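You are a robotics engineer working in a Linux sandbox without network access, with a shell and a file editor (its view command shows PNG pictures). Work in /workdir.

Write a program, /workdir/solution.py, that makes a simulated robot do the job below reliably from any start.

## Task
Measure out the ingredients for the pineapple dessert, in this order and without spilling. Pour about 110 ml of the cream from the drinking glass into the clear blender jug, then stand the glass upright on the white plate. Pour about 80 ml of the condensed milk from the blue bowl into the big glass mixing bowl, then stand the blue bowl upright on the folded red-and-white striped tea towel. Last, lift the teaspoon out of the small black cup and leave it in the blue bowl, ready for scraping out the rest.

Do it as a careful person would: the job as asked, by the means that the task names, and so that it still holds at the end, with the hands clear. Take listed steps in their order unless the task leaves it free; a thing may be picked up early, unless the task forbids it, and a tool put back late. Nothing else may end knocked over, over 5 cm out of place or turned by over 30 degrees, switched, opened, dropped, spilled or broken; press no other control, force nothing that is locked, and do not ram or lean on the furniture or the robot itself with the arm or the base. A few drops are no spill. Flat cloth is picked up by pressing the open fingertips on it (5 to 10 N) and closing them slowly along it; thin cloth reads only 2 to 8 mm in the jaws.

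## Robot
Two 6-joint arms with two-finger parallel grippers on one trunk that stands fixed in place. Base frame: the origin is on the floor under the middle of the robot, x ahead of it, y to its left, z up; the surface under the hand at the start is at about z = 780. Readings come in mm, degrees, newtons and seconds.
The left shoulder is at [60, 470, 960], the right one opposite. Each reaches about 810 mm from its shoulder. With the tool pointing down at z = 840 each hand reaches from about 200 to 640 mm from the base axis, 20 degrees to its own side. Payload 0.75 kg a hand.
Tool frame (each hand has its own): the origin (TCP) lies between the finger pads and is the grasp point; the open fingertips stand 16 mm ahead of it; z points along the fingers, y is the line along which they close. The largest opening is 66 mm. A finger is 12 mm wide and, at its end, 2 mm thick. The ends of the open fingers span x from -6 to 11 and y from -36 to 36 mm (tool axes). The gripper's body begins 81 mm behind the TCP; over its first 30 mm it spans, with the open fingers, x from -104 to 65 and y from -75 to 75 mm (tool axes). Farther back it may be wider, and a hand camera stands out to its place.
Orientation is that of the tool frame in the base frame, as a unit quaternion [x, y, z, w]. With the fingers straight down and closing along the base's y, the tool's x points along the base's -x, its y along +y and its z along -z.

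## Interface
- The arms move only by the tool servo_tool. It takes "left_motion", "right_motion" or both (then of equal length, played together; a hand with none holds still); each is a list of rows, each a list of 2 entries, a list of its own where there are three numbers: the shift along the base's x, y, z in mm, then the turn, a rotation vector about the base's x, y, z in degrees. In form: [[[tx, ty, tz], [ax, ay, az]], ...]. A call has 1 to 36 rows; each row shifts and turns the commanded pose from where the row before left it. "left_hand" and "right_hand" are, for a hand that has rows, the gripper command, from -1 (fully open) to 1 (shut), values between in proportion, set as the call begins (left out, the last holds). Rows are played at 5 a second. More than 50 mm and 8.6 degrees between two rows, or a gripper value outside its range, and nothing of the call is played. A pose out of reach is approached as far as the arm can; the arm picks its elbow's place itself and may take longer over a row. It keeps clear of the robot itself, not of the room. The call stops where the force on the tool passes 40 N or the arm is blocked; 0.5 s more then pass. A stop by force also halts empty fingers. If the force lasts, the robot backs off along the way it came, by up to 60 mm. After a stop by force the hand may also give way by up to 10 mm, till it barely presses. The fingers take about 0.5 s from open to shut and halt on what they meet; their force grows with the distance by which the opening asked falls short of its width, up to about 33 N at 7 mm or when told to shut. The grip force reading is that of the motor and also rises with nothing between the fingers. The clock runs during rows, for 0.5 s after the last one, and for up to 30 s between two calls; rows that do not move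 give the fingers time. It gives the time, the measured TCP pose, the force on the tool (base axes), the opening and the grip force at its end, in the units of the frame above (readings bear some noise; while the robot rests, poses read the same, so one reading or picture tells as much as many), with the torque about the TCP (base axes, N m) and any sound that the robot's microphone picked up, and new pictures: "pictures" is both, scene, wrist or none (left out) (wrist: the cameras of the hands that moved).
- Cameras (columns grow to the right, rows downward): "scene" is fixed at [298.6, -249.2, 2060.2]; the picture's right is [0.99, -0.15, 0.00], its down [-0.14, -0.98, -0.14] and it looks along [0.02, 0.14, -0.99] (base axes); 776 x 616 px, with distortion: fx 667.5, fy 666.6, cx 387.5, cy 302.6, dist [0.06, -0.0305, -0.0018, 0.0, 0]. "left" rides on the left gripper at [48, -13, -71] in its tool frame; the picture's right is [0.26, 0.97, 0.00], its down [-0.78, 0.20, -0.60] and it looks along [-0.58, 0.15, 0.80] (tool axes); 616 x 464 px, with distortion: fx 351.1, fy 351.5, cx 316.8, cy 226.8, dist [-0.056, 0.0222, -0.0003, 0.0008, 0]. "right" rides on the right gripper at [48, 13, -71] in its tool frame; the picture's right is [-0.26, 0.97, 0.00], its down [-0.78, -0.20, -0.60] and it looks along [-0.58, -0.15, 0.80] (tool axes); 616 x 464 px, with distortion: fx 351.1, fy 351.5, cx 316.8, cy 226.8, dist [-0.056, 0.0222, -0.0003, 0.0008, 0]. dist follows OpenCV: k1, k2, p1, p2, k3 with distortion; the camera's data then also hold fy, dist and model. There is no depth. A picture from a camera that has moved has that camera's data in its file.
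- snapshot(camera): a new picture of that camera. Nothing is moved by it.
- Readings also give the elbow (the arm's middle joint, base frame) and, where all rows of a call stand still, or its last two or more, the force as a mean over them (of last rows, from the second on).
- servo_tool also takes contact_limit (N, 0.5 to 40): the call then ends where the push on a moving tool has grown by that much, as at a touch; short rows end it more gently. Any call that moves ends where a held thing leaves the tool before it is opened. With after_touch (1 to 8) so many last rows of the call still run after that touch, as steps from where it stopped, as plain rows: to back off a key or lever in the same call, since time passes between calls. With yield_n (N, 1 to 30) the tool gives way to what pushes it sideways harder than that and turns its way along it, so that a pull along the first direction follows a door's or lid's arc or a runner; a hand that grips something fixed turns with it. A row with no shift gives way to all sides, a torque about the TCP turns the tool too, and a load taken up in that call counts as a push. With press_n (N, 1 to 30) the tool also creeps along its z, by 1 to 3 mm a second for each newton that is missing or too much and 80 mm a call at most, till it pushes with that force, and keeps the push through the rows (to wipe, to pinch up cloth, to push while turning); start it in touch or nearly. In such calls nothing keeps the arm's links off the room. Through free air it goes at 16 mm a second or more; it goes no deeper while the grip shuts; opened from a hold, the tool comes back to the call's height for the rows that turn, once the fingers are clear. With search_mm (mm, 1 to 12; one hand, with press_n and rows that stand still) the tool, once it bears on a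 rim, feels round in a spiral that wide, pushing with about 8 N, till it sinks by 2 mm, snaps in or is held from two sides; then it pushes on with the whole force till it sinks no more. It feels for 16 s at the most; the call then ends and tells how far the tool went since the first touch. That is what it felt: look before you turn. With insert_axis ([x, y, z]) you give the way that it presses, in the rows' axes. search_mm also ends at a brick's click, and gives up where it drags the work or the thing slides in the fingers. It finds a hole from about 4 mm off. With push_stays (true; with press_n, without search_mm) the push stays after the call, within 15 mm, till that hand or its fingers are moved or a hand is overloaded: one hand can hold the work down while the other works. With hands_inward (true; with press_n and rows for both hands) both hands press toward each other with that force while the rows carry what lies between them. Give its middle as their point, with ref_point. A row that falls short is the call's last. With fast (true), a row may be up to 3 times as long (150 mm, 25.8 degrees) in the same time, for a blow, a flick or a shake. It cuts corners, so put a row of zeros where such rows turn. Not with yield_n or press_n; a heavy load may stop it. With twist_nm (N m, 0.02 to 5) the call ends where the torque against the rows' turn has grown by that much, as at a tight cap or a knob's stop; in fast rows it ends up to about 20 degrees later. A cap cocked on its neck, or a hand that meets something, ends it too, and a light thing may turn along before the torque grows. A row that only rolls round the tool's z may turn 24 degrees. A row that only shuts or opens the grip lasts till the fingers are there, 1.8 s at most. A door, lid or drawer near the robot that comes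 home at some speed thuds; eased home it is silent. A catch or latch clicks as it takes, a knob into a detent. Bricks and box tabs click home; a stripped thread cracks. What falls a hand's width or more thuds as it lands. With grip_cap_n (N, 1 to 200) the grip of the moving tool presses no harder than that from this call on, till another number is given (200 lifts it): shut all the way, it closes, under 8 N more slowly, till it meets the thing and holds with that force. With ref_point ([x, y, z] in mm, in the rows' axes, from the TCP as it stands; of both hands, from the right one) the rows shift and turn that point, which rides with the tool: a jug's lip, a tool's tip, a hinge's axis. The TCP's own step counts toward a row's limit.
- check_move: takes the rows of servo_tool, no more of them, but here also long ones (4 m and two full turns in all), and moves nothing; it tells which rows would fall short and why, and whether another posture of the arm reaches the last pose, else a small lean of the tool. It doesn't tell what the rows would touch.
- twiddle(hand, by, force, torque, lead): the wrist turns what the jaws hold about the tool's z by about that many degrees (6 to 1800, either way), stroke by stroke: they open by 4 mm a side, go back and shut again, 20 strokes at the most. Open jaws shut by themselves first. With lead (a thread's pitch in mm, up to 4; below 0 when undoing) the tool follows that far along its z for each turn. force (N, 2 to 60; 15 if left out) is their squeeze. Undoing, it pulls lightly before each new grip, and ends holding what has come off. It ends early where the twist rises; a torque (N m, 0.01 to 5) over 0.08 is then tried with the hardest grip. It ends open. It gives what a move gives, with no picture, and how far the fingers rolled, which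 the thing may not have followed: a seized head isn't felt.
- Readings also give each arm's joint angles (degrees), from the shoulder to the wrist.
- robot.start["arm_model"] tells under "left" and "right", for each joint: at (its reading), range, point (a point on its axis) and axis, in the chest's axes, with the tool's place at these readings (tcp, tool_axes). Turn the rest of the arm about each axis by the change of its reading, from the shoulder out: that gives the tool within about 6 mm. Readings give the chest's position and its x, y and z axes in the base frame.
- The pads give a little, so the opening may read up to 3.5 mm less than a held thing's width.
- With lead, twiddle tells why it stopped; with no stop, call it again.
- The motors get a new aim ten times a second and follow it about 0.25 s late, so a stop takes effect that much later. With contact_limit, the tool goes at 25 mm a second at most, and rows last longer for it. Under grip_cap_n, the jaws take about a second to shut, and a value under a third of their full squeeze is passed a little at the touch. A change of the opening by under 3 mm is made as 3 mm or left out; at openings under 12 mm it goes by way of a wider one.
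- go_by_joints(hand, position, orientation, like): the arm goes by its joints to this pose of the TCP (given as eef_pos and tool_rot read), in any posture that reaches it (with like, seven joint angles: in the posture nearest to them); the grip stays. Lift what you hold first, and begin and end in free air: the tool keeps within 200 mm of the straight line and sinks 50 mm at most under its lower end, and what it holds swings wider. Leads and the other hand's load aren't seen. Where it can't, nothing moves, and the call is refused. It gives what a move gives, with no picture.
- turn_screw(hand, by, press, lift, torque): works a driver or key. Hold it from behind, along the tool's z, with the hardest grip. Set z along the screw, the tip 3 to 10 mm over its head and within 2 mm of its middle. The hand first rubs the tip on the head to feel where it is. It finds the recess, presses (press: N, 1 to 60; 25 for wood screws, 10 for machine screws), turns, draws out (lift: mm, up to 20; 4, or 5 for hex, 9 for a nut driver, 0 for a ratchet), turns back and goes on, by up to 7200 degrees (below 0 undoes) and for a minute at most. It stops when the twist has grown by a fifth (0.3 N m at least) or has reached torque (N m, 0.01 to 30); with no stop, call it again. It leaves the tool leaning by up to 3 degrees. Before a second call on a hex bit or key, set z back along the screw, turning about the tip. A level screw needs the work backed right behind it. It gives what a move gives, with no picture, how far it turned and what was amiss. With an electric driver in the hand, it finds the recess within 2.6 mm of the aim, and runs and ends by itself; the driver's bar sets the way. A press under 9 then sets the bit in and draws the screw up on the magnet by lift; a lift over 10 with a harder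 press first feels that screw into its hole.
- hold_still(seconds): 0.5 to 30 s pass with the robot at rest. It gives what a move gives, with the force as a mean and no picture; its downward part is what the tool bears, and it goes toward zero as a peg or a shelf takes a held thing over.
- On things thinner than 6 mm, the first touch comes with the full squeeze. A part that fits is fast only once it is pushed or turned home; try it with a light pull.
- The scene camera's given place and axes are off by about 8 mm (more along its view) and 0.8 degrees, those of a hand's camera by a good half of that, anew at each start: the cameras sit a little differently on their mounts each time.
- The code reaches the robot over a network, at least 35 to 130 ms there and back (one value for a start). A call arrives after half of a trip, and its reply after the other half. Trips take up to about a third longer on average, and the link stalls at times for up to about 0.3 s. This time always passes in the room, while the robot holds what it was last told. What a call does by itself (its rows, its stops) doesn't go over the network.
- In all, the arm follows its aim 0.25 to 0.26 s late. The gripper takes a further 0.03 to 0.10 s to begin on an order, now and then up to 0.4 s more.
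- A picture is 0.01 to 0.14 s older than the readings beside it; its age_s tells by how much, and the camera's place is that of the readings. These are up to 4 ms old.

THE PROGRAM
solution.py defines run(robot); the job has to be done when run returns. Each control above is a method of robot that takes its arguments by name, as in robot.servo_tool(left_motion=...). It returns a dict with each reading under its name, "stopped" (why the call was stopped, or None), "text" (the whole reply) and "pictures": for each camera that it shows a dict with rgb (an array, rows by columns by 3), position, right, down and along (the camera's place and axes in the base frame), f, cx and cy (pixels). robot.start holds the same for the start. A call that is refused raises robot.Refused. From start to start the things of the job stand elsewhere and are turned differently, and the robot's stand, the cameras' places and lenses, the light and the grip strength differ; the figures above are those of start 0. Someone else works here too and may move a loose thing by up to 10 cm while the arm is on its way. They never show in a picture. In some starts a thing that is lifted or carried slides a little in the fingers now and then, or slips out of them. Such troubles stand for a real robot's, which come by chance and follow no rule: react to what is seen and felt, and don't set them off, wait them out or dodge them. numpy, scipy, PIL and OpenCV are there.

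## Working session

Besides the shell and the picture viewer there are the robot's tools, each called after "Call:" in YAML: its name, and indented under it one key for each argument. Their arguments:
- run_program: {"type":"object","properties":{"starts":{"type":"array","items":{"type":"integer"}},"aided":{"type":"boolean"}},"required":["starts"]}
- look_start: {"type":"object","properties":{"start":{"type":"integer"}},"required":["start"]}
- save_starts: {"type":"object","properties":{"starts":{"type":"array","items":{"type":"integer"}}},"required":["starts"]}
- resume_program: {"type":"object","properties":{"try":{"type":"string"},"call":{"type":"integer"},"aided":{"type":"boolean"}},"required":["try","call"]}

Start 0 reads:
time_s: 0.0
left_eef_pos: [300.4, 469.7, 1157.7]
left_tool_rot: [-0.001, 1.0, 0.001, -0.004]
left_ft_force: [0.2, 0.2, -0.3]
left_wrist_torque: [0.0, 0.01, 0.0]
left_width: 66.0
left_gripper_force: 0.0
left_joint angles: [0.1, -19.2, 0.0, 90.9, -0.1, 108.9, 0.1]
left_elbow: [17.2, 470.2, 1263.0]
right_eef_pos: [300.4, -189.1, 1208.7]
right_tool_rot: [-0.001, 1.0, -0.003, -0.003]
right_ft_force: [-0.5, -1.0, 0.0]
right_wrist_torque: [-0.04, 0.01, -0.01]
right_width: 66.0
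right_gripper_force: 0.0
right_joint angles: [49.4, 12.4, 0.0, 43.4, 0.0, 124.6, 49.3]
right_elbow: [139.9, -377.1, 1240.0]
chest position: [-0.1, 0.0, 960.2]
chest axes: [[1.0, 0.0, 0.0], [0.0, 1.0, 0.0], [0.0, 0.0, 1.0]]
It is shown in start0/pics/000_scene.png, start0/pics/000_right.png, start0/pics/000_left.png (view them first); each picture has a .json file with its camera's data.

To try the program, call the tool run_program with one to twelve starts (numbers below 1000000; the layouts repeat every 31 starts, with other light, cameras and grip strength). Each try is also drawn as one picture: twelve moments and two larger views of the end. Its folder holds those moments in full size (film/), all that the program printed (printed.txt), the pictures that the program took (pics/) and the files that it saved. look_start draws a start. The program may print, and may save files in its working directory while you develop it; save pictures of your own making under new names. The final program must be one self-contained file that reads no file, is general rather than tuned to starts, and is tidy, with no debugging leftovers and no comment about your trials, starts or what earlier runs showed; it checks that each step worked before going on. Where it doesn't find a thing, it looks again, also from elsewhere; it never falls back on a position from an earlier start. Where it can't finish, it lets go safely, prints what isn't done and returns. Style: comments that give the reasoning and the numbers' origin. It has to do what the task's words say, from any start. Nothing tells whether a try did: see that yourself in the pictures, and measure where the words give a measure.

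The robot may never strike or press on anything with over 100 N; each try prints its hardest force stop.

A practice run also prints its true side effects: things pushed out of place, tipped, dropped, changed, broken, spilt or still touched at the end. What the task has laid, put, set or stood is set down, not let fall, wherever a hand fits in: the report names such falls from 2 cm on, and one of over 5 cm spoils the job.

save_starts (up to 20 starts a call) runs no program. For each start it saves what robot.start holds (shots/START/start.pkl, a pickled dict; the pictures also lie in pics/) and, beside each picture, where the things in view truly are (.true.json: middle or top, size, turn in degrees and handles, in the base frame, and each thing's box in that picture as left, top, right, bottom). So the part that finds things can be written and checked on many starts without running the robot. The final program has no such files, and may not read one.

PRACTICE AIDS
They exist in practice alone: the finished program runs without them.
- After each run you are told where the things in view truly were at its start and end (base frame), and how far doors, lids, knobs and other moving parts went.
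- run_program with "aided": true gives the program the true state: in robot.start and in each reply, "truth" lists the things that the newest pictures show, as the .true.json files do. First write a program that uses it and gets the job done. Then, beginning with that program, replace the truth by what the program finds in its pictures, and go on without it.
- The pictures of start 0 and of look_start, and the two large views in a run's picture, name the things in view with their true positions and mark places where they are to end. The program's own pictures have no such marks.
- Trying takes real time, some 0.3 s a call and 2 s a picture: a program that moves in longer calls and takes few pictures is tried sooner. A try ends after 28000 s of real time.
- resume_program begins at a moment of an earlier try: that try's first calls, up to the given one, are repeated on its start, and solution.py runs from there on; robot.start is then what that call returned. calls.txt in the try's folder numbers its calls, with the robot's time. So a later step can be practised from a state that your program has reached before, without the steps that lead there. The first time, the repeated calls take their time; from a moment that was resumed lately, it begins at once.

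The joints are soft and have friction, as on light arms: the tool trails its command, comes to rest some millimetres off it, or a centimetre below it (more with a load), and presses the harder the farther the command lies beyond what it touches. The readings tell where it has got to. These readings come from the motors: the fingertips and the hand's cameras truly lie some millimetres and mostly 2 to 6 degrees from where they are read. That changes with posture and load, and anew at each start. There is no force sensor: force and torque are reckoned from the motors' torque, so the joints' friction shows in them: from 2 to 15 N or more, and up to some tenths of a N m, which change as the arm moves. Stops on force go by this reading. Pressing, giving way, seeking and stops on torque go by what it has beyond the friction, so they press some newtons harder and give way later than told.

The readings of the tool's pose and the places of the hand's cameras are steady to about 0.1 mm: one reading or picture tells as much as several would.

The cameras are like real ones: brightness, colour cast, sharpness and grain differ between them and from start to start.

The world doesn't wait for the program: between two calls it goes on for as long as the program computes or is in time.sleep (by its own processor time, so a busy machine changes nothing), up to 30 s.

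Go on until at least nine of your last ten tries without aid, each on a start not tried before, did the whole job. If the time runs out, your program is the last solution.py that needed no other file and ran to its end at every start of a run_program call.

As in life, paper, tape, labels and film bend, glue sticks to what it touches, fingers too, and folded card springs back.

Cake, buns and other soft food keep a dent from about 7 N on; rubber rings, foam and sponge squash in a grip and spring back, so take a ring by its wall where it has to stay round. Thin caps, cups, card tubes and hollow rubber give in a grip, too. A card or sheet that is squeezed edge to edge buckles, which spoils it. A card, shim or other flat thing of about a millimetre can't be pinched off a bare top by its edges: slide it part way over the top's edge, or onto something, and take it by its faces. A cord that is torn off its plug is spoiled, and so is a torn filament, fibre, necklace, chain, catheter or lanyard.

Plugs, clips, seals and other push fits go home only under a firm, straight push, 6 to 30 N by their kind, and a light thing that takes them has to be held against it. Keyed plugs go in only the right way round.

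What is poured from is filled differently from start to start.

```bash
cd /workdir; ls -laR . | head -50; cat start0/pics/*.json; nproc; free -g; python3 -c "import cv2, scipy, numpy, sys; print(cv2.__version__, scipy.__version__, numpy.__version__, sys.version)"; pip list 2>/dev/null
```

```text
.:
total 16
drwxr-xr-x  4 agent agent 4096 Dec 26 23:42 .
drwxr-xr-x 22 root  root  4096 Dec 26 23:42 ..
drwxr-xr-x  2 agent agent 4096 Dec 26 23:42 pics
drwxr-xr-x  3 agent agent 4096 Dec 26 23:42 start0

./pics:
total 8
drwxr-xr-x 2 agent agent 4096 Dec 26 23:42 .
drwxr-xr-x 4 agent agent 4096 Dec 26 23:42 ..

./start0:
total 12
drwxr-xr-x 3 agent agent 4096 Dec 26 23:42 .
drwxr-xr-x 4 agent agent 4096 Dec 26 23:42 ..
drwxr-xr-x 2 agent agent 4096 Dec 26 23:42 pics

./start0/pics:
total 1256
drwxr-xr-x 2 agent agent   4096 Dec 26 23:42 .
drwxr-xr-x 3 agent agent   4096 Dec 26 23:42 ..
-rw-r--r-- 1 agent agent    274 Jan  1  1970 000_left.json
-rw-r--r-- 1 agent agent 337923 Jan  1  1970 000_left.png
-rw-r--r-- 1 agent agent    276 Jan  1  1970 000_right.json
-rw-r--r-- 1 agent agent 356757 Jan  1  1970 000_right.png
-rw-r--r-- 1 agent agent    270 Jan  1  1970 000_scene.json
-rw-r--r-- 1 agent agent 564199 Jan  1  1970 000_scene.png
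{"position": [253.0, 457.3, 1229.0], "right": [-0.2572, 0.9663, 0.0035], "down": [0.7807, 0.2056, 0.5902], "along": [0.5696, 0.1545, -0.8072], "f": 351.1, "cx": 316.8, "cy": 226.8, "fy": 351.5, "dist": [-0.056, 0.0222, -0.0003, 0.0008, 0], "model": "radial", "age_s": 0.021}{"position": [252.1, -176.6, 1280.6], "right": [0.2539, 0.9672, -0.0065], "down": [0.779, -0.2005, 0.5941], "along": [0.5733, -0.1558, -0.8044], "f": 351.1, "cx": 316.8, "cy": 226.8, "fy": 351.5, "dist": [-0.056, 0.0222, -0.0003, 0.0008, 0], "model": "radial", "age_s": 0.049}{"position": [298.6, -249.2, 2060.2], "right": [0.9893, -0.1457, 0.0], "down": [-0.1443, -0.9797, -0.1392], "along": [0.0203, 0.1377, -0.9903], "f": 667.5, "cx": 387.5, "cy": 302.6, "fy": 666.6, "dist": [0.06, -0.0305, -0.0018, 0.0, 0], "model": "radial", "age_s": 0.07}2
               total        used        free      shared  buff/cache   available
Mem:               3           0           3           0           0           3
Swap:              0           0           0
4.12.0 1.16.1 2.3.5 3.13.15 (main, Aug  5 2026, 12:25:43) [GCC 15.3.0]
```

View /workdir/start0/pics/000_scene.png

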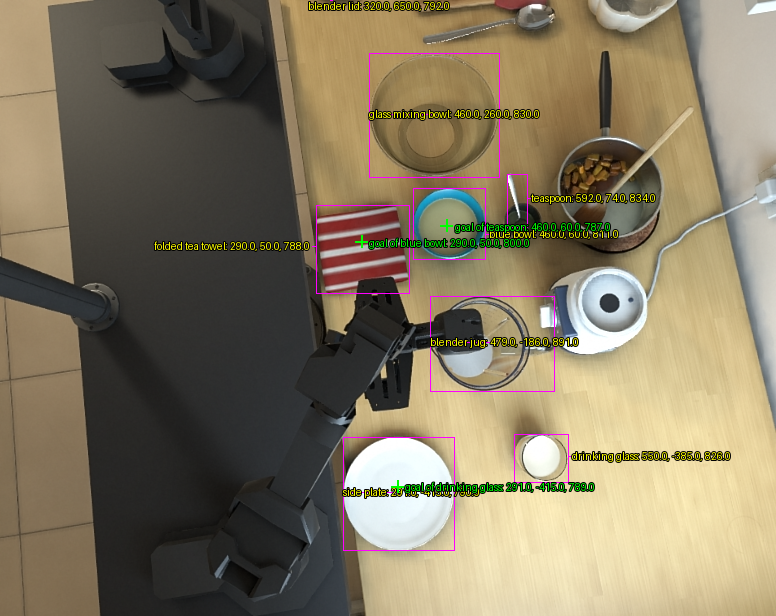

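View /workdir/start0/pics/000_right.png

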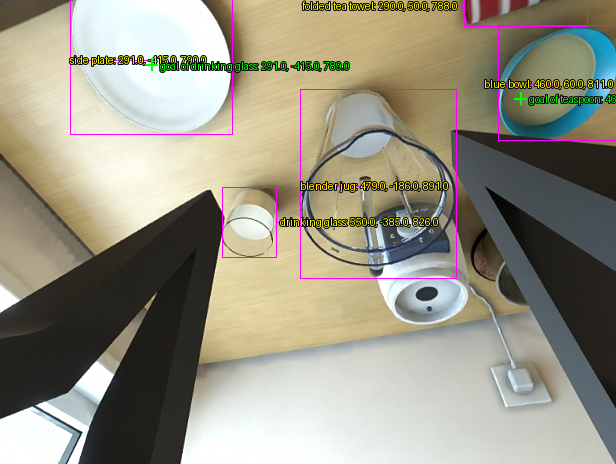

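View /workdir/start0/pics/000_left.png

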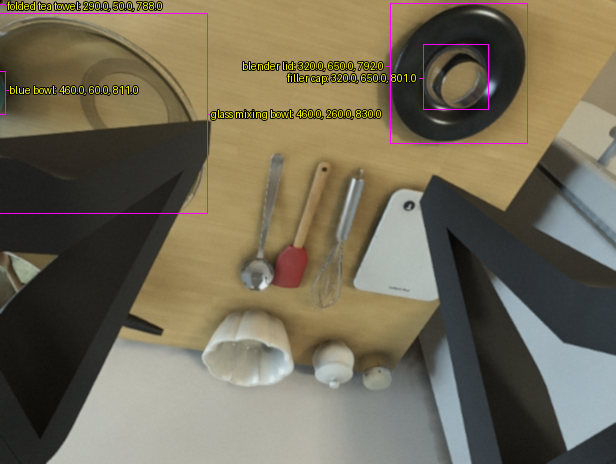

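Call:
save_starts:
  starts: [0,1,2,3,4,5,6,7,8,9,10,11,12,13,14,15,16,17,18,19]

```text
shots/0: start.pkl, pics/000_scene.true.json, pics/000_right.true.json, pics/000_left.true.json
shots/1: start.pkl, pics/000_scene.true.json, pics/000_right.true.json, pics/000_left.true.json
shots/2: start.pkl, pics/000_scene.true.json, pics/000_right.true.json, pics/000_left.true.json
shots/3: start.pkl, pics/000_scene.true.json, pics/000_right.true.json, pics/000_left.true.json
shots/4: start.pkl, pics/000_scene.true.json, pics/000_right.true.json, pics/000_left.true.json
shots/5: start.pkl, pics/000_scene.true.json, pics/000_right.true.json, pics/000_left.true.json
shots/6: start.pkl, pics/000_scene.true.json, pics/000_right.true.json, pics/000_left.true.json
shots/7: start.pkl, pics/000_scene.true.json, pics/000_right.true.json, pics/000_left.true.json
shots/8: start.pkl, pics/000_scene.true.json, pics/000_right.true.json, pics/000_left.true.json
shots/9: start.pkl, pics/000_scene.true.json, pics/000_right.true.json, pics/000_left.true.json
shots/10: start.pkl, pics/000_scene.true.json, pics/000_right.true.json, pics/000_left.true.json
shots/11: start.pkl, pics/000_scene.true.json, pics/000_right.true.json, pics/000_left.true.json
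shots/12: start.pkl, pics/000_scene.true.json, pics/000_right.true.json, pics/000_left.true.json
shots/13: start.pkl, pics/000_scene.true.json, pics/000_right.true.json, pics/000_left.true.json
shots/14: start.pkl, pics/000_scene.true.json, pics/000_right.true.json, pics/000_left.true.json
shots/15: start.pkl, pics/000_scene.true.json, pics/000_right.true.json, pics/000_left.true.json
shots/16: start.pkl, pics/000_scene.true.json, pics/000_right.true.json, pics/000_left.true.json
shots/17: start.pkl, pics/000_scene.true.json, pics/000_right.true.json, pics/000_left.true.json
shots/18: start.pkl, pics/000_scene.true.json, pics/000_right.true.json, pics/000_left.true.json
shots/19: start.pkl, pics/000_scene.true.json, pics/000_right.true.json, pics/000_left.true.json
```

```bash
cd /workdir; ls shots/0 shots/0/pics; cat shots/0/pics/000_scene.true.json; echo; cat shots/0/pics/000_left.true.json; python3 -c "
import pickle
d=pickle.load(open('shots/0/start.pkl','rb'))
for k,v in d.items():
    if k=='pictures':
        for c,p in v.items(): print(c,{a:(b if a!='rgb' else b.shape) for a,b in p.items()})
    else: print(k,':',v)
"
```

```text
shots/0:
pics
start.pkl

shots/0/pics:
000_left.json
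000_left.png
000_left.true.json
000_right.json
000_right.png
000_right.true.json
000_scene.json
000_scene.png
000_scene.true.json
{"time_s": 0.0, "things": [{"name": "drinking glass", "centre": [550.0, -385.0, 826.0], "size": [79.0, 79.0, 92.0], "yaw": -105.0, "tilt": 0, "foot_top_z": [780.0, 872.0], "box": [514, 434, 568, 482]}, {"name": "blender jug", "centre": [479.0, -186.0, 891.0], "size": [207.0, 150.0, 221.0], "yaw": 170.0, "tilt": 0, "foot_top_z": [780.0, 1001.0], "handles": [[568.0, -202.0, 935.0]], "box": [430, 296, 554, 391]}, {"name": "side plate", "centre": [291.0, -415.0, 790.0], "size": [200.0, 197.0, 20.0], "yaw": 78.0, "tilt": 0, "foot_top_z": [780.0, 800.0], "box": [343, 437, 454, 550]}, {"name": "blue bowl", "centre": [460.0, 60.0, 811.0], "size": [134.0, 132.0, 61.0], "yaw": -90.0, "tilt": 0, "foot_top_z": [780.0, 841.0], "box": [413, 188, 485, 259]}, {"name": "glass mixing bowl", "centre": [460.0, 260.0, 830.0], "size": [230.0, 230.0, 101.0], "yaw": -90.0, "tilt": 0, "foot_top_z": [780.0, 881.0], "box": [369, 53, 499, 177]}, {"name": "folded tea towel", "centre": [290.0, 50.0, 788.0], "size": [158.0, 164.0, 17.0], "yaw": -90.0, "tilt": 0, "foot_top_z": [779.0, 797.0], "box": [316, 205, 409, 293]}, {"name": "teaspoon", "centre": [592.0, 74.0, 834.0], "size": [140.0, 29.0, 14.0], "yaw": -75.0, "tilt": 45, "foot_top_z": [778.0, 889.0], "handles": [[588.0, 87.0, 847.0]], "box": [507, 174, 527, 227]}, {"name": "filler cap", "centre": [320.0, 650.0, 801.0], "size": [74.0, 74.0, 41.0], "yaw": -90.0, "tilt": 0, "foot_top_z": [781.0, 822.0]}, {"name": "blender lid", "centre": [320.0, 650.0, 792.0], "size": [158.0, 154.0, 24.0], "yaw": -90.0, "tilt": 0, "foot_top_z": [780.0, 803.0], "box": [308, -13, 357, -4]}]}
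{"time_s": 0.0, "things": [{"name": "drinking glass", "centre": [550.0, -385.0, 826.0], "size": [79.0, 79.0, 92.0], "yaw": -105.0, "tilt": 0, "foot_top_z": [780.0, 872.0]}, {"name": "blender jug", "centre": [479.0, -186.0, 891.0], "size": [207.0, 150.0, 221.0], "yaw": 170.0, "tilt": 0, "foot_top_z": [780.0, 1001.0], "handles": [[568.0, -202.0, 935.0]]}, {"name": "side plate", "centre": [291.0, -415.0, 790.0], "size": [200.0, 197.0, 20.0], "yaw": 78.0, "tilt": 0, "foot_top_z": [780.0, 800.0]}, {"name": "blue bowl", "centre": [460.0, 60.0, 811.0], "size": [134.0, 132.0, 61.0], "yaw": -90.0, "tilt": 0, "foot_top_z": [780.0, 841.0], "box": [-2, 71, 5, 114]}, {"name": "glass mixing bowl", "centre": [460.0, 260.0, 830.0], "size": [230.0, 230.0, 101.0], "yaw": -90.0, "tilt": 0, "foot_top_z": [780.0, 881.0], "box": [-3, 13, 207, 213]}, {"name": "folded tea towel", "centre": [290.0, 50.0, 788.0], "size": [158.0, 164.0, 17.0], "yaw": -90.0, "tilt": 0, "foot_top_z": [779.0, 797.0], "box": [-2, -13, 3, 4]}, {"name": "teaspoon", "centre": [592.0, 74.0, 834.0], "size": [140.0, 29.0, 14.0], "yaw": -75.0, "tilt": 45, "foot_top_z": [778.0, 889.0], "handles": [[588.0, 87.0, 847.0]]}, {"name": "filler cap", "centre": [320.0, 650.0, 801.0], "size": [74.0, 74.0, 41.0], "yaw": -90.0, "tilt": 0, "foot_top_z": [781.0, 822.0], "box": [423, 44, 488, 109]}, {"name": "blender lid", "centre": [320.0, 650.0, 792.0], "size": [158.0, 154.0, 24.0], "yaw": -90.0, "tilt": 0, "foot_top_z": [780.0, 803.0], "box": [390, 3, 527, 143]}]}stopped : None
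text : time_s: 0.0
left_eef_pos: [300.4, 469.7, 1157.7]
left_tool_rot: [-0.001, 1.0, 0.001, -0.004]
left_ft_force: [0.2, 0.2, -0.3]
left_wrist_torque: [0.0, 0.01, 0.0]
left_width: 66.0
left_gripper_force: 0.0
left_joint angles: [0.1, -19.2, 0.0, 90.9, -0.1, 108.9, 0.1]
left_elbow: [17.2, 470.2, 1263.0]
right_eef_pos: [300.4, -189.1, 1208.7]
right_tool_rot: [-0.001, 1.0, -0.003, -0.003]
right_ft_force: [-0.5, -1.0, 0.0]
right_wrist_torque: [-0.04, 0.01, -0.01]
right_width: 66.0
right_gripper_force: 0.0
right_joint angles: [49.4, 12.4, 0.0, 43.4, 0.0, 124.6, 49.3]
right_elbow: [139.9, -377.1, 1240.0]
chest position: [-0.1, 0.0, 960.2]
chest axes: [[1.0, 0.0, 0.0], [0.0, 1.0, 0.0], [0.0, 0.0, 1.0]]
time_s : 0.0
left_eef_pos : [300.4, 469.7, 1157.7]
left_tool_rot : [-0.001, 1.0, 0.001, -0.004]
left_ft_force : [0.2, 0.2, -0.3]
left_wrist_torque : [0.0, 0.01, 0.0]
left_width : 66.0
left_gripper_force : 0.0
left_joint angles : [0.1, -19.2, 0.0, 90.9, -0.1, 108.9, 0.1]
left_elbow : [17.2, 470.2, 1263.0]
right_eef_pos : [300.4, -189.1, 1208.7]
right_tool_rot : [-0.001, 1.0, -0.003, -0.003]
right_ft_force : [-0.5, -1.0, 0.0]
right_wrist_torque : [-0.04, 0.01, -0.01]
right_width : 66.0
right_gripper_force : 0.0
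right_joint angles : [49.4, 12.4, 0.0, 43.4, 0.0, 124.6, 49.3]
right_elbow : [139.9, -377.1, 1240.0]
chest position : [-0.1, 0.0, 960.2]
chest axes : [[1.0, 0.0, 0.0], [0.0, 1.0, 0.0], [0.0, 0.0, 1.0]]
scene {'position': array([ 298.6, -249.2, 2060.2]), 'right': array([ 0.9893, -0.1457,  0.    ]), 'down': array([-0.1443, -0.9797, -0.1392]), 'along': array([ 0.0203,  0.1377, -0.9903]), 'f': 667.5, 'cx': 387.5, 'cy': 302.6, 'fy': 666.6, 'dist': array([ 0.06  , -0.0305, -0.0018,  0.    ,  0.    ]), 'model': 'radial', 'age_s': 0.07, 'rgb': (616, 776, 3)}
right {'position': array([ 252.1, -176.6, 1280.6]), 'right': array([ 0.2539,  0.9672, -0.0065]), 'down': array([ 0.779 , -0.2005,  0.5941]), 'along': array([ 0.5733, -0.1558, -0.8044]), 'f': 351.1, 'cx': 316.8, 'cy': 226.8, 'fy': 351.5, 'dist': array([-0.056 ,  0.0222, -0.0003,  0.0008,  0.    ]), 'model': 'radial', 'age_s': 0.049, 'rgb': (464, 616, 3)}
left {'position': array([ 253. ,  457.3, 1229. ]), 'right': array([-0.2572,  0.9663,  0.0035]), 'down': array([0.7807, 0.2056, 0.5902]), 'along': array([ 0.5696,  0.1545, -0.8072]), 'f': 351.1, 'cx': 316.8, 'cy': 226.8, 'fy': 351.5, 'dist': array([-0.056 ,  0.0222, -0.0003,  0.0008,  0.    ]), 'model': 'radial', 'age_s': 0.021, 'rgb': (464, 616, 3)}
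arm_model : {'left': {'at': [0.13, -19.24, 0.0, 90.89, -0.09, 108.86, 0.12], 'range': [[-175.0, 175.0], [-104.0, 70.0], [0.0, 0.0], [2.0, 178.0], [-175.0, 175.0], [-105.0, 126.0], [-175.0, 175.0]], 'point': [[60.0, 470.0, -48.1], [60.0, 470.0, 0.0], [60.0, 470.0, 0.0], [17.4, 470.1, 302.9], [207.2, 469.7, 365.8], [302.1, 469.4, 397.3], [301.2, 469.6, 292.6]], 'axis': [[0.0, 0.0, -1.0], [0.0023, 1.0, 0.0], [0.0, 0.0, 0.0], [0.0023, 1.0, 0.0], [-0.9492, 0.0022, -0.3148], [0.0018, 1.0, 0.0015], [0.009, -0.0015, 1.0]], 'slides': [False, False, False, False, False, False, False], 'tcp': [300.4, 469.8, 197.6], 'tool_axes': [[-1.0, -0.0011, 0.0082], [-0.0011, 1.0, 0.0016], [-0.0082, 0.0015, -1.0]]}, 'right': {'at': [49.45, 12.44, 0.0, 43.4, 0.03, 124.57, 49.28], 'range': [[-175.0, 175.0], [-104.0, 70.0], [0.0, 0.0], [2.0, 178.0], [-175.0, 175.0], [-105.0, 126.0], [-175.0, 175.0]], 'point': [[60.0, -470.0, -48.0], [60.0, -470.0, 0.0], [60.0, -470.0, 0.0], [139.8, -376.7, 280.1], [247.4, -251.0, 392.4], [301.2, -188.1, 448.5], [300.7, -188.6, 343.8]], 'axis': [[0.0, 0.0, 1.0], [-0.7598, 0.6501, 0.0], [0.0, 0.0, 0.0], [-0.7598, 0.6501, 0.0], [0.538, 0.6288, 0.5614], [-0.76, 0.6499, 0.0005], [-0.0052, -0.0052, -1.0]], 'slides': [False, False, False, False, False, False, False], 'tcp': [300.3, -189.1, 248.8], 'tool_axes': [[-1.0, -0.0025, 0.0044], [-0.0025, 1.0, -0.0052], [-0.0044, -0.0052, -1.0]]}}
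```

Call:
save_starts:
  starts: [20,21,22,23,24,25,26,27,28,29,30,31,32,33,34,35,36,37,38,39]

```text
shots/20: start.pkl, pics/000_scene.true.json, pics/000_right.true.json, pics/000_left.true.json
shots/21: start.pkl, pics/000_scene.true.json, pics/000_right.true.json, pics/000_left.true.json
shots/22: start.pkl, pics/000_scene.true.json, pics/000_right.true.json, pics/000_left.true.json
shots/23: start.pkl, pics/000_scene.true.json, pics/000_right.true.json, pics/000_left.true.json
shots/24: start.pkl, pics/000_scene.true.json, pics/000_right.true.json, pics/000_left.true.json
shots/25: start.pkl, pics/000_scene.true.json, pics/000_right.true.json, pics/000_left.true.json
shots/26: start.pkl, pics/000_scene.true.json, pics/000_right.true.json, pics/000_left.true.json
shots/27: start.pkl, pics/000_scene.true.json, pics/000_right.true.json, pics/000_left.true.json
shots/28: start.pkl, pics/000_scene.true.json, pics/000_right.true.json, pics/000_left.true.json
shots/29: start.pkl, pics/000_scene.true.json, pics/000_right.true.json, pics/000_left.true.json
shots/30: start.pkl, pics/000_scene.true.json, pics/000_right.true.json, pics/000_left.true.json
shots/31: start.pkl, pics/000_scene.true.json, pics/000_right.true.json, pics/000_left.true.json
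shots/32: start.pkl, pics/000_scene.true.json, pics/000_right.true.json, pics/000_left.true.json
shots/33: start.pkl, pics/000_scene.true.json, pics/000_right.true.json, pics/000_left.true.json
shots/34: start.pkl, pics/000_scene.true.json, pics/000_right.true.json, pics/000_left.true.json
shots/35: start.pkl, pics/000_scene.true.json, pics/000_right.true.json, pics/000_left.true.json
shots/36: start.pkl, pics/000_scene.true.json, pics/000_right.true.json, pics/000_left.true.json
shots/37: start.pkl, pics/000_scene.true.json, pics/000_right.true.json, pics/000_left.true.json
shots/38: start.pkl, pics/000_scene.true.json, pics/000_right.true.json, pics/000_left.true.json
shots/39: start.pkl, pics/000_scene.true.json, pics/000_right.true.json, pics/000_left.true.json
```

```bash
cd /workdir; mkdir -p dev; cat > dev/mont.py <<'E'
import pickle, numpy as np, cv2, json
from PIL import Image
for g in range(0,32,12):
    ims=[]
    for s in range(g,g+12):
        d=pickle.load(open(f'shots/{s}/start.pkl','rb'))
        im=cv2.resize(d['pictures']['scene']['rgb'],(517,410),interpolation=cv2.INTER_AREA)
        cv2.putText(im,str(s),(5,25),0,0.9,(255,255,0),2)
        ims.append(im)
    Image.fromarray(np.vstack([np.hstack(ims[i:i+4]) for i in range(0,12,4)])).save(f'dev/m{g}.jpg',quality=90)
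for s in range(40):
    t={x['name']:x for x in json.load(open(f'shots/{s}/pics/000_scene.true.json'))['things']}
    d=pickle.load(open(f'shots/{s}/start.pkl','rb'))
    o=f'{s:2d} '
    for n in ['drinking glass','blender jug','side plate','blue bowl','glass mixing bowl','folded tea towel','teaspoon']:
        x=t.get(n)
        o+= '%s|'%(' '.join('%d'%v for v in x['centre'][:2]+([x['yaw']] if n in('blender jug','teaspoon','folded tea towel') else [])) if x else None)
    print(o, [round(v) for v in d['right_eef_pos']],[round(v) for v in d['left_eef_pos']])
for n in ['drinking glass','blender jug','side plate','blue bowl','glass mixing bowl','folded tea towel','teaspoon']:
    print(n,set((tuple(x['size']),tuple(x['foot_top_z'])) for s in range(40) for x in json.load(open(f'shots/{s}/pics/000_scene.true.json'))['things'] if x['name']==n))
E
python3 dev/mont.py
```

```text
 0 550 -385|479 -186 170|291 -415|460 60|460 260|290 50 -90|592 74 -75| [300, -189, 1209] [300, 470, 1158]
 1 527 -309|430 -60 -90|304 -320|460 110|460 310|290 100 -90|592 124 -75| [300, -470, 1159] [300, 470, 1158]
 2 528 -240|430 -60 -90|317 -286|460 110|460 310|290 100 -90|592 124 -75| [300, -470, 1158] [301, 470, 1158]
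 3 484 -286|430 -110 -90|287 -421|460 60|470 289|290 50 -90|592 74 -75| [301, -470, 1158] [300, 469, 1158]
 4 590 -276|410 -106 176|301 -337|460 110|460 310|290 100 -90|592 124 -75| [301, -470, 1158] [300, 470, 1158]
 5 603 -328|418 -145 4|374 -431|460 60|460 260|290 50 -90|592 74 -75| [291, -203, 1208] [300, 470, 1158]
 6 512 -308|430 -110 -90|320 -443|460 60|460 260|290 50 -90|592 74 -75| [300, -470, 1158] [300, 470, 1158]
 7 589 -256|430 -60 -90|331 -314|460 110|524 308|290 100 -90|592 124 -75| [300, -470, 1158] [301, 470, 1158]
 8 512 -357|430 -110 -90|297 -461|460 60|460 260|290 50 -90|592 74 -75| [300, -470, 1158] [301, 470, 1158]
 9 534 -393|430 -110 -90|302 -396|460 60|490 277|290 50 -90|592 74 -75| [305, -181, 1208] [301, 470, 1158]
10 607 -330|430 -60 -90|370 -393|460 110|460 310|290 100 -90|592 124 -75| [300, -470, 1158] [300, 470, 1158]
11 519 -373|430 -60 -90|298 -387|460 110|424 342|290 100 -90|592 124 -75| [300, -470, 1159] [300, 470, 1158]
12 500 -315|430 -60 -90|305 -316|460 110|345 349|290 100 -90|592 124 -75| [300, -471, 1158] [300, 470, 1158]
13 610 -291|323 -98 -177|365 -408|460 110|460 310|290 100 -90|592 124 -75| [300, -470, 1158] [301, 470, 1158]
14 482 -363|430 -110 -90|306 -344|460 60|322 315|290 50 -90|592 74 -75| [250, -147, 1208] [300, 470, 1158]
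15 544 -359|430 -60 -90|308 -405|460 110|415 332|290 100 -90|592 124 -75| [300, -470, 1158] [301, 470, 1158]
16 621 -324|387 -109 168|356 -378|510 110|510 310|340 100 -90|642 124 -75| [301, -471, 1158] [300, 470, 1158]
17 500 -396|400 -118 -174|322 -404|460 110|493 341|290 100 -90|592 124 -75| [300, -470, 1158] [300, 470, 1158]
18 490 -409|396 -89 -1|294 -323|460 110|522 336|290 100 -90|592 124 -75| [300, -470, 1158] [301, 470, 1158]
19 556 -378|368 -121 -165|290 -365|460 110|460 310|290 100 -90|592 124 -75| [300, -470, 1158] [300, 470, 1158]
20 559 -351|430 -60 -90|304 -392|460 110|449 336|290 100 -90|592 124 -75| [300, -470, 1158] [301, 470, 1158]
21 587 -301|430 -60 -90|311 -364|460 110|460 310|290 100 -90|592 124 -75| [300, -470, 1158] [300, 470, 1158]
22 526 -337|430 -60 -90|321 -327|460 110|459 334|290 100 -90|592 124 -75| [301, -470, 1158] [301, 471, 1158]
23 498 -270|430 -60 -90|303 -293|460 110|460 310|290 100 -90|592 124 -75| [301, -470, 1158] [300, 470, 1158]
24 537 -234|430 -60 -90|327 -337|460 110|460 310|290 100 -90|592 124 -75| [300, -470, 1158] [300, 470, 1158]
25 556 -368|359 -128 -156|298 -367|460 110|471 325|290 100 -90|592 124 -75| [301, -470, 1158] [300, 470, 1158]
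26 503 -388|430 -60 -90|299 -342|460 110|499 341|290 100 -90|592 124 -75| [300, -470, 1158] [300, 470, 1158]
27 552 -245|406 -97 179|315 -353|460 110|472 337|290 100 -90|592 124 -75| [301, -470, 1158] [300, 470, 1158]
28 611 -284|414 -104 -3|404 -325|460 110|460 310|290 100 -90|592 124 -75| [301, -470, 1158] [301, 470, 1158]
29 544 -337|436 -92 180|328 -385|460 110|501 340|290 100 -90|592 124 -75| [301, -470, 1158] [300, 471, 1158]
30 585 -349|430 -60 -90|373 -358|460 110|489 344|290 100 -90|592 124 -75| [301, -470, 1158] [300, 470, 1158]
31 550 -385|479 -186 170|291 -415|460 60|460 260|290 50 -90|592 74 -75| [300, -470, 1159] [300, 470, 1158]
32 527 -309|430 -60 -90|304 -320|460 110|460 310|290 100 -90|592 124 -75| [301, -470, 1159] [300, 470, 1158]
33 528 -240|430 -60 -90|317 -286|460 110|460 310|290 100 -90|592 124 -75| [301, -470, 1158] [300, 471, 1158]
34 484 -286|430 -110 -90|287 -421|460 60|470 289|290 50 -90|592 74 -75| [301, -470, 1158] [300, 469, 1158]
35 590 -276|410 -106 176|301 -337|460 110|460 310|290 100 -90|592 124 -75| [301, -470, 1158] [300, 470, 1158]
36 603 -328|418 -145 4|374 -431|460 60|460 260|290 50 -90|592 74 -75| [301, -470, 1158] [300, 470, 1158]
37 512 -308|430 -110 -90|320 -443|460 60|460 260|290 50 -90|592 74 -75| [300, -470, 1158] [300, 470, 1158]
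38 589 -256|430 -60 -90|331 -314|460 110|524 308|290 100 -90|592 124 -75| [300, -470, 1158] [301, 470, 1159]
39 512 -357|430 -110 -90|297 -461|460 60|460 260|290 50 -90|592 74 -75| [301, -470, 1158] [300, 470, 1158]
drinking glass {((79.0, 79.0, 92.0), (780.0, 872.0))}
blender jug {((207.0, 150.0, 221.0), (780.0, 1001.0))}
side plate {((200.0, 197.0, 20.0), (780.0, 800.0))}
blue bowl {((134.0, 132.0, 61.0), (780.0, 841.0))}
glass mixing bowl {((230.0, 230.0, 101.0), (780.0, 881.0))}
folded tea towel {((158.0, 164.0, 17.0), (779.0, 797.0))}
teaspoon {((140.0, 29.0, 14.0), (778.0, 889.0))}
```

View /workdir/dev/m0.jpg

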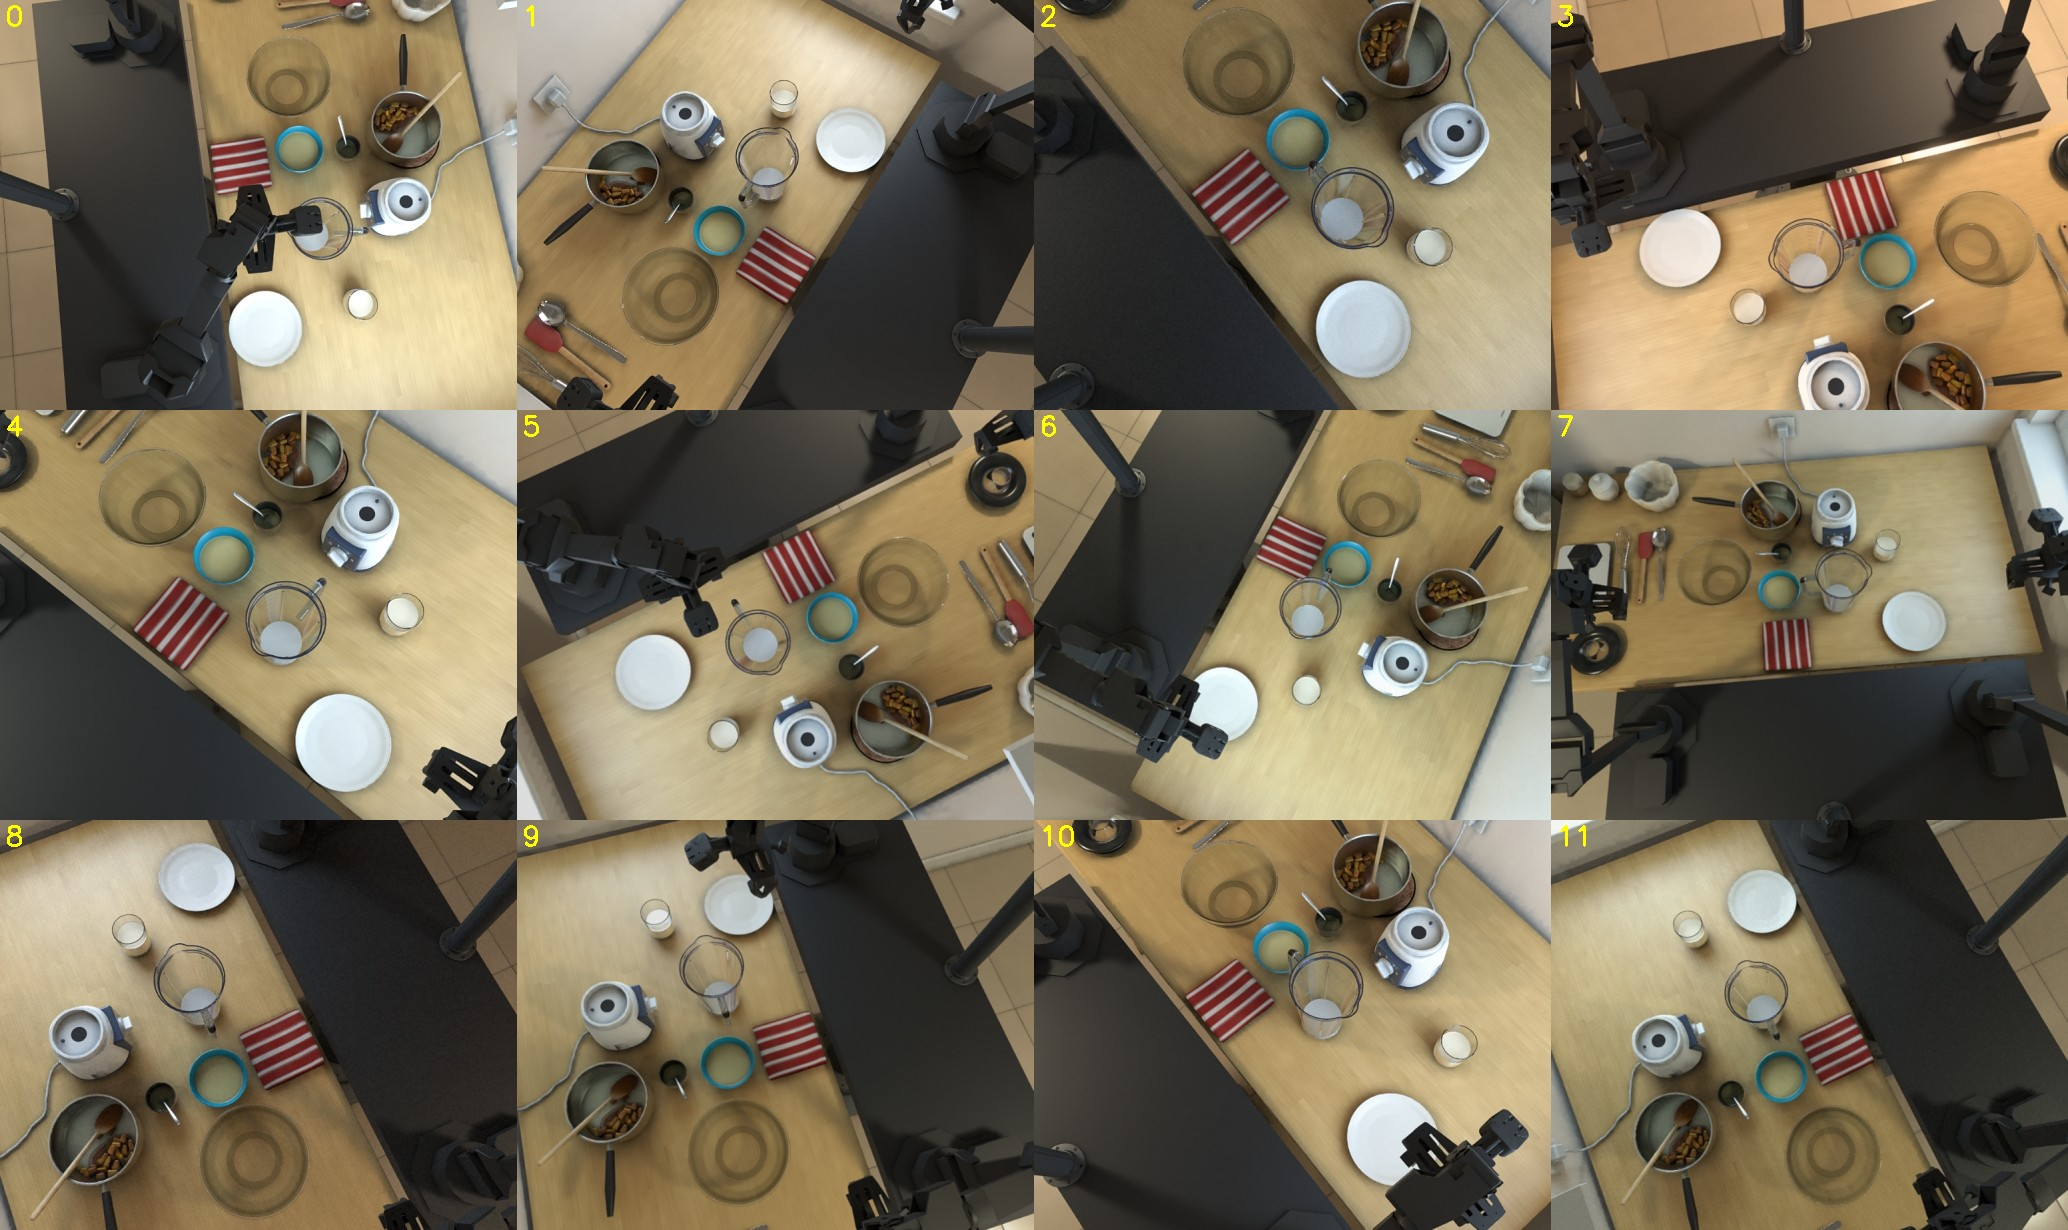

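```bash
cd /workdir; cat > dev/crop.py <<'E'
import pickle, numpy as np, cv2, json, sys
from PIL import Image
name=sys.argv[1]; cam=sys.argv[2]; pad=int(sys.argv[3])
ims=[]
for s in range(40):
    d=pickle.load(open(f'shots/{s}/start.pkl','rb'))
    t={x['name']:x for x in json.load(open(f'shots/{s}/pics/000_{cam}.true.json'))['things']}
    if name not in t or 'box' not in t[name]: continue
    l,tp,r,b=t[name]['box']
    im=d['pictures'][cam]['rgb']
    cx,cy=(l+r)/2,(tp+b)/2; h=max(r-l,b-tp)/2+pad
    M=np.array([[150/h,0,150-cx*150/h],[0,150/h,150-cy*150/h]])
    c=cv2.warpAffine(im,M,(300,300),flags=cv2.INTER_CUBIC)
    cv2.putText(c,str(s),(5,25),0,0.7,(255,0,0),2)
    ims.append(c)
ims=ims[:24]
while len(ims)%6: ims.append(ims[0]*0)
Image.fromarray(np.vstack([np.hstack(ims[i:i+6]) for i in range(0,len(ims),6)])).save(f'dev/crop.jpg',quality=92)
E
python3 dev/crop.py "drinking glass" right 8; cp dev/crop.jpg dev/c1.jpg; python3 dev/crop.py "drinking glass" scene 8;  cp dev/crop.jpg dev/c2.jpg
```

```text
(no output)
```

View /workdir/dev/c1.jpg

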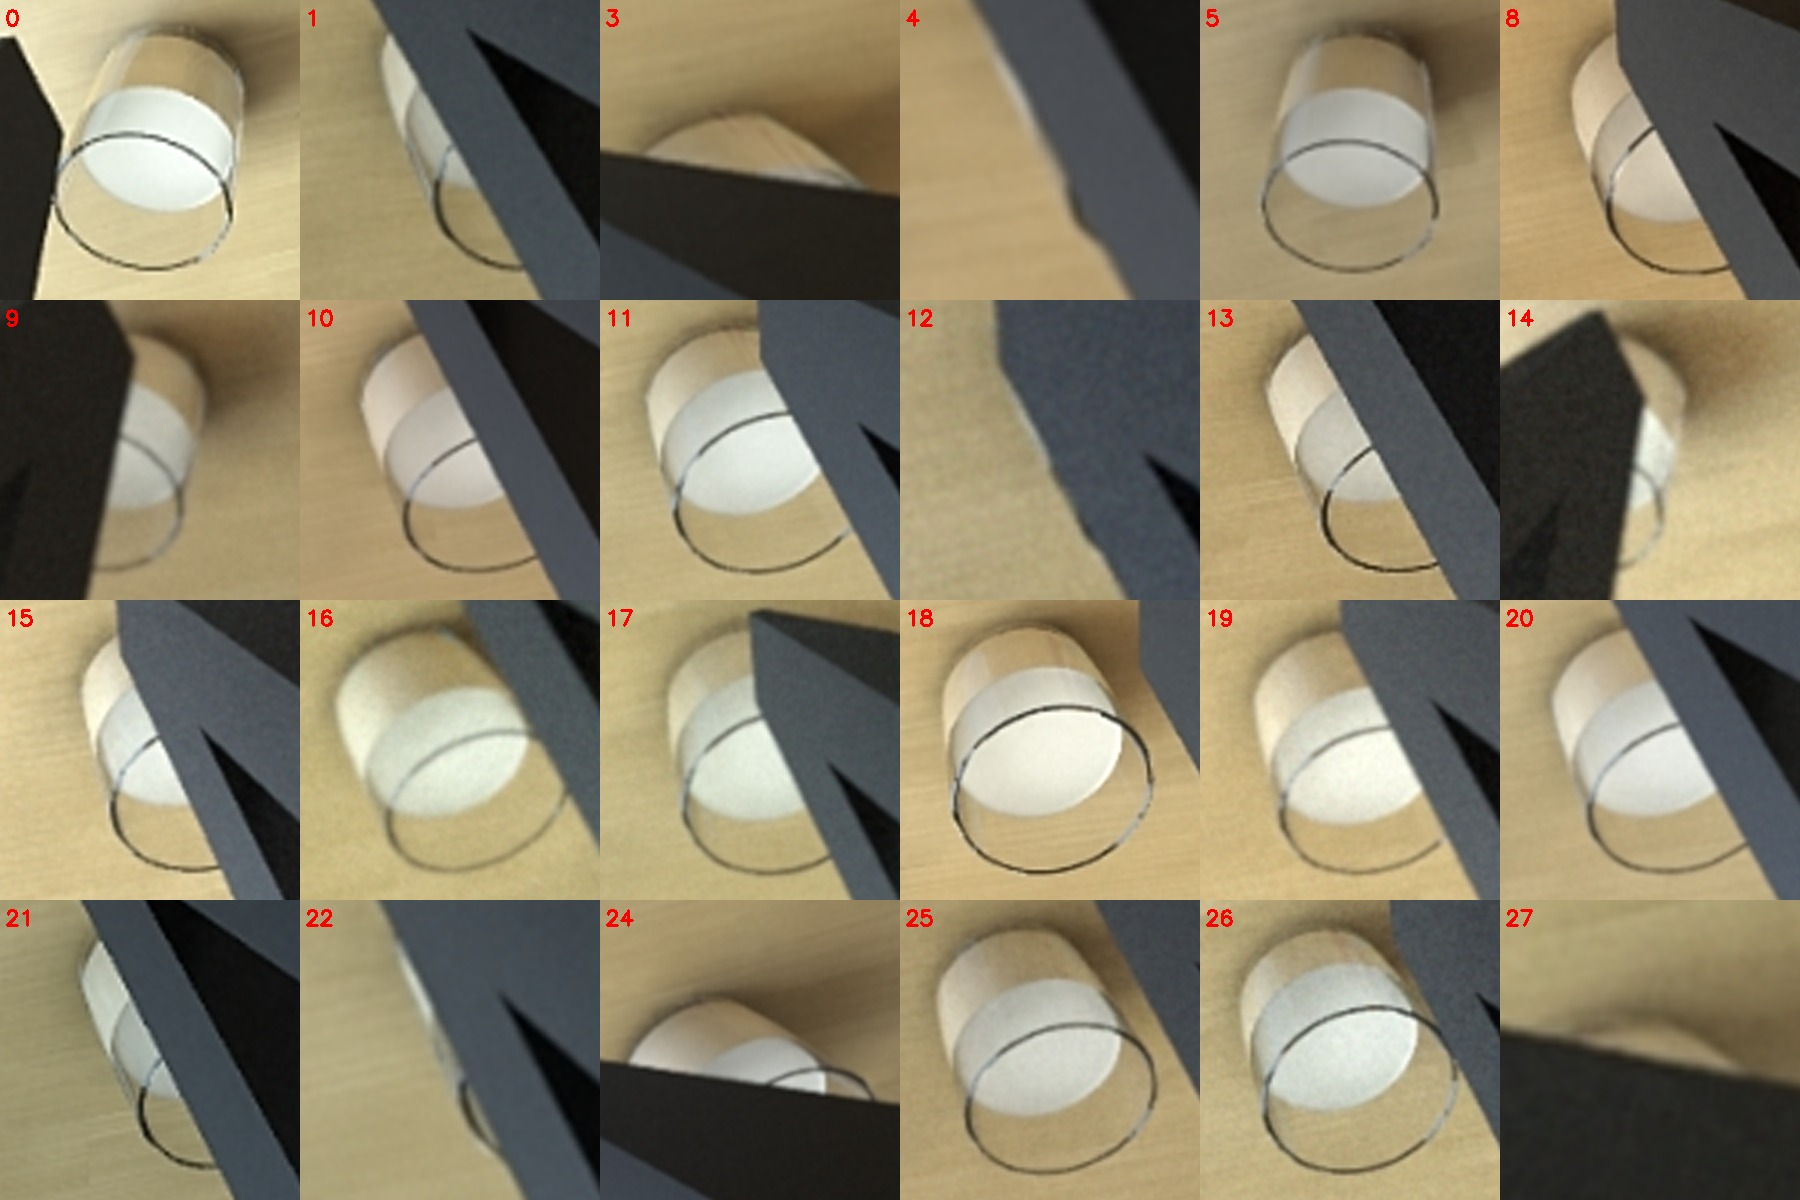

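Call:
look_start:
  start: 1

```text
time_s: 0.0
left_eef_pos: [300.1, 470.4, 1157.9]
left_tool_rot: [0.001, 1.0, -0.001, -0.003]
left_ft_force: [0.1, -0.8, -0.7]
left_wrist_torque: [0.05, -0.05, 0.0]
left_width: 66.1
left_gripper_force: 0.0
left_joint angles: [-0.1, -19.3, 0.0, 90.8, 0.1, 108.9, -0.2]
left_elbow: [16.9, 470.1, 1263.0]
right_eef_pos: [300.5, -470.0, 1158.8]
right_tool_rot: [0.002, 1.0, 0.001, -0.002]
right_ft_force: [-0.2, -0.2, -0.4]
right_wrist_torque: [0.04, 0.02, 0.02]
right_width: 66.1
right_gripper_force: 0.0
right_joint angles: [-0.1, -19.3, 0.0, 90.7, 0.1, 108.9, 0.1]
right_elbow: [16.7, -470.1, 1263.0]
chest position: [0.1, -0.0, 960.1]
chest axes: [[1.0, 0.0, 0.0], [0.0, 1.0, 0.0], [0.0, 0.0, 1.0]]
pictures: runs/003_start1/pics/000_scene.png, runs/003_start1/pics/000_right.png, runs/003_start1/pics/000_left.png
```

```bash
cd /workdir; cat > dev/base0.py <<'E'
import numpy as np, cv2, pickle, time
from scipy.spatial.transform import Rotation as Rot
np.set_printoptions(precision=2, suppress=True, linewidth=160)

def frame(z, x):
    z=np.array(z,float); z/=np.linalg.norm(z)
    x=np.array(x,float); x-=z*(x@z); x/=np.linalg.norm(x)
    return np.column_stack([x,np.cross(z,x),z])

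class Arm:
    def __init__(s, robot, side):
        s.robot=robot; s.side=side; s.take(robot.start); s.cp=s.p.copy(); s.cR=s.R.copy()
    def take(s,r):
        s.r=r; s.p=np.array(r[s.side+'_eef_pos']); s.R=Rot.from_quat(r[s.side+'_tool_rot']).as_matrix()
    def move(s,p,R=None,step=40,turn=7,hand=None,still=0,**kw):
        R=s.cR if R is None else R
        d=np.array(p,float)-s.cp; w=Rot.from_matrix(R@s.cR.T).as_rotvec(degrees=True)
        n=int(max(1,np.ceil(np.linalg.norm(d)/step),np.ceil(np.linalg.norm(w)/turn)))
        rows=[[list(d/n),list(w/n)]]*n+[[[0,0,0],[0,0,0]]]*still
        while rows:
            a={s.side+'_motion':rows[:36]}; rows=rows[36:]
            if hand is not None: a[s.side+'_hand']=hand
            k=dict(kw)
            if rows: k.pop('pictures',None)
            r=s.robot.servo_tool(**a,**k)
        s.take(r); s.cp=np.array(p,float); s.cR=R
        print(s.side,'t',r['time_s'],'cmd',s.cp,'err',s.p-s.cp,Rot.from_matrix(s.R@R.T).as_rotvec(degrees=True),'F',r[s.side+'_ft_force'],'w',r[s.side+'_width'],r['stopped'],'q',r[s.side+'_joint angles'])
        return r
E
cat dev/base0.py > solution.py; cat >> solution.py <<'E'
def run(robot):
    print(robot.start['truth'])
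    print([x for x in dir(robot) if not x.startswith('_')])
    T={t['name']:t for t in robot.start['truth']} if isinstance(robot.start['truth'],list) else None
    R=Arm(robot,'right'); L=Arm(robot,'left')
    g=np.array(T['drinking glass']['centre'])
    r=R.move([g[0]-90,g[1],1050],frame([0,0,-1],[-1,0,0]),pictures='wrist')
    print(r['text'])
    r=R.move([g[0]-60,g[1],950],frame([0,0,-1],[-1,0,0]),pictures='wrist')
    r=R.move([g[0]-60,g[1],950],frame([0,0,-1],[-1,0,0]))
    r=R.move([g[0]-20,g[1],930],frame([0,0,-1],[-1,0,0]),pictures='wrist')
    r=R.move([g[0]-20,g[1],930],frame([0,0,-1],[-1,0,0]),hand=1,still=3,pictures='wrist')
    r=R.move([g[0]-100,g[1],950],frame([0,0,-1],[-1,0,0]),hand=-1)
    r=R.move([g[0]-130,g[1]-30,870],frame([0.6,0,-1],[-1,0,0]),pictures='wrist')
    b=np.array(T['blue bowl']['centre'])
    r=L.move([b[0]-70,b[1]+40,1050],frame([0,0,-1],[-1,0,0]),pictures='wrist')
    r=L.move([b[0]-50,b[1]+0,930],frame([0,0,-1],[-1,0,0]),pictures='wrist')
    r=L.move([b[0]+80,b[1]+0,950],frame([0,0,-1],[-1,0,0]),pictures='both')
    print(r['text'])
E
```

```text
(no output)
```

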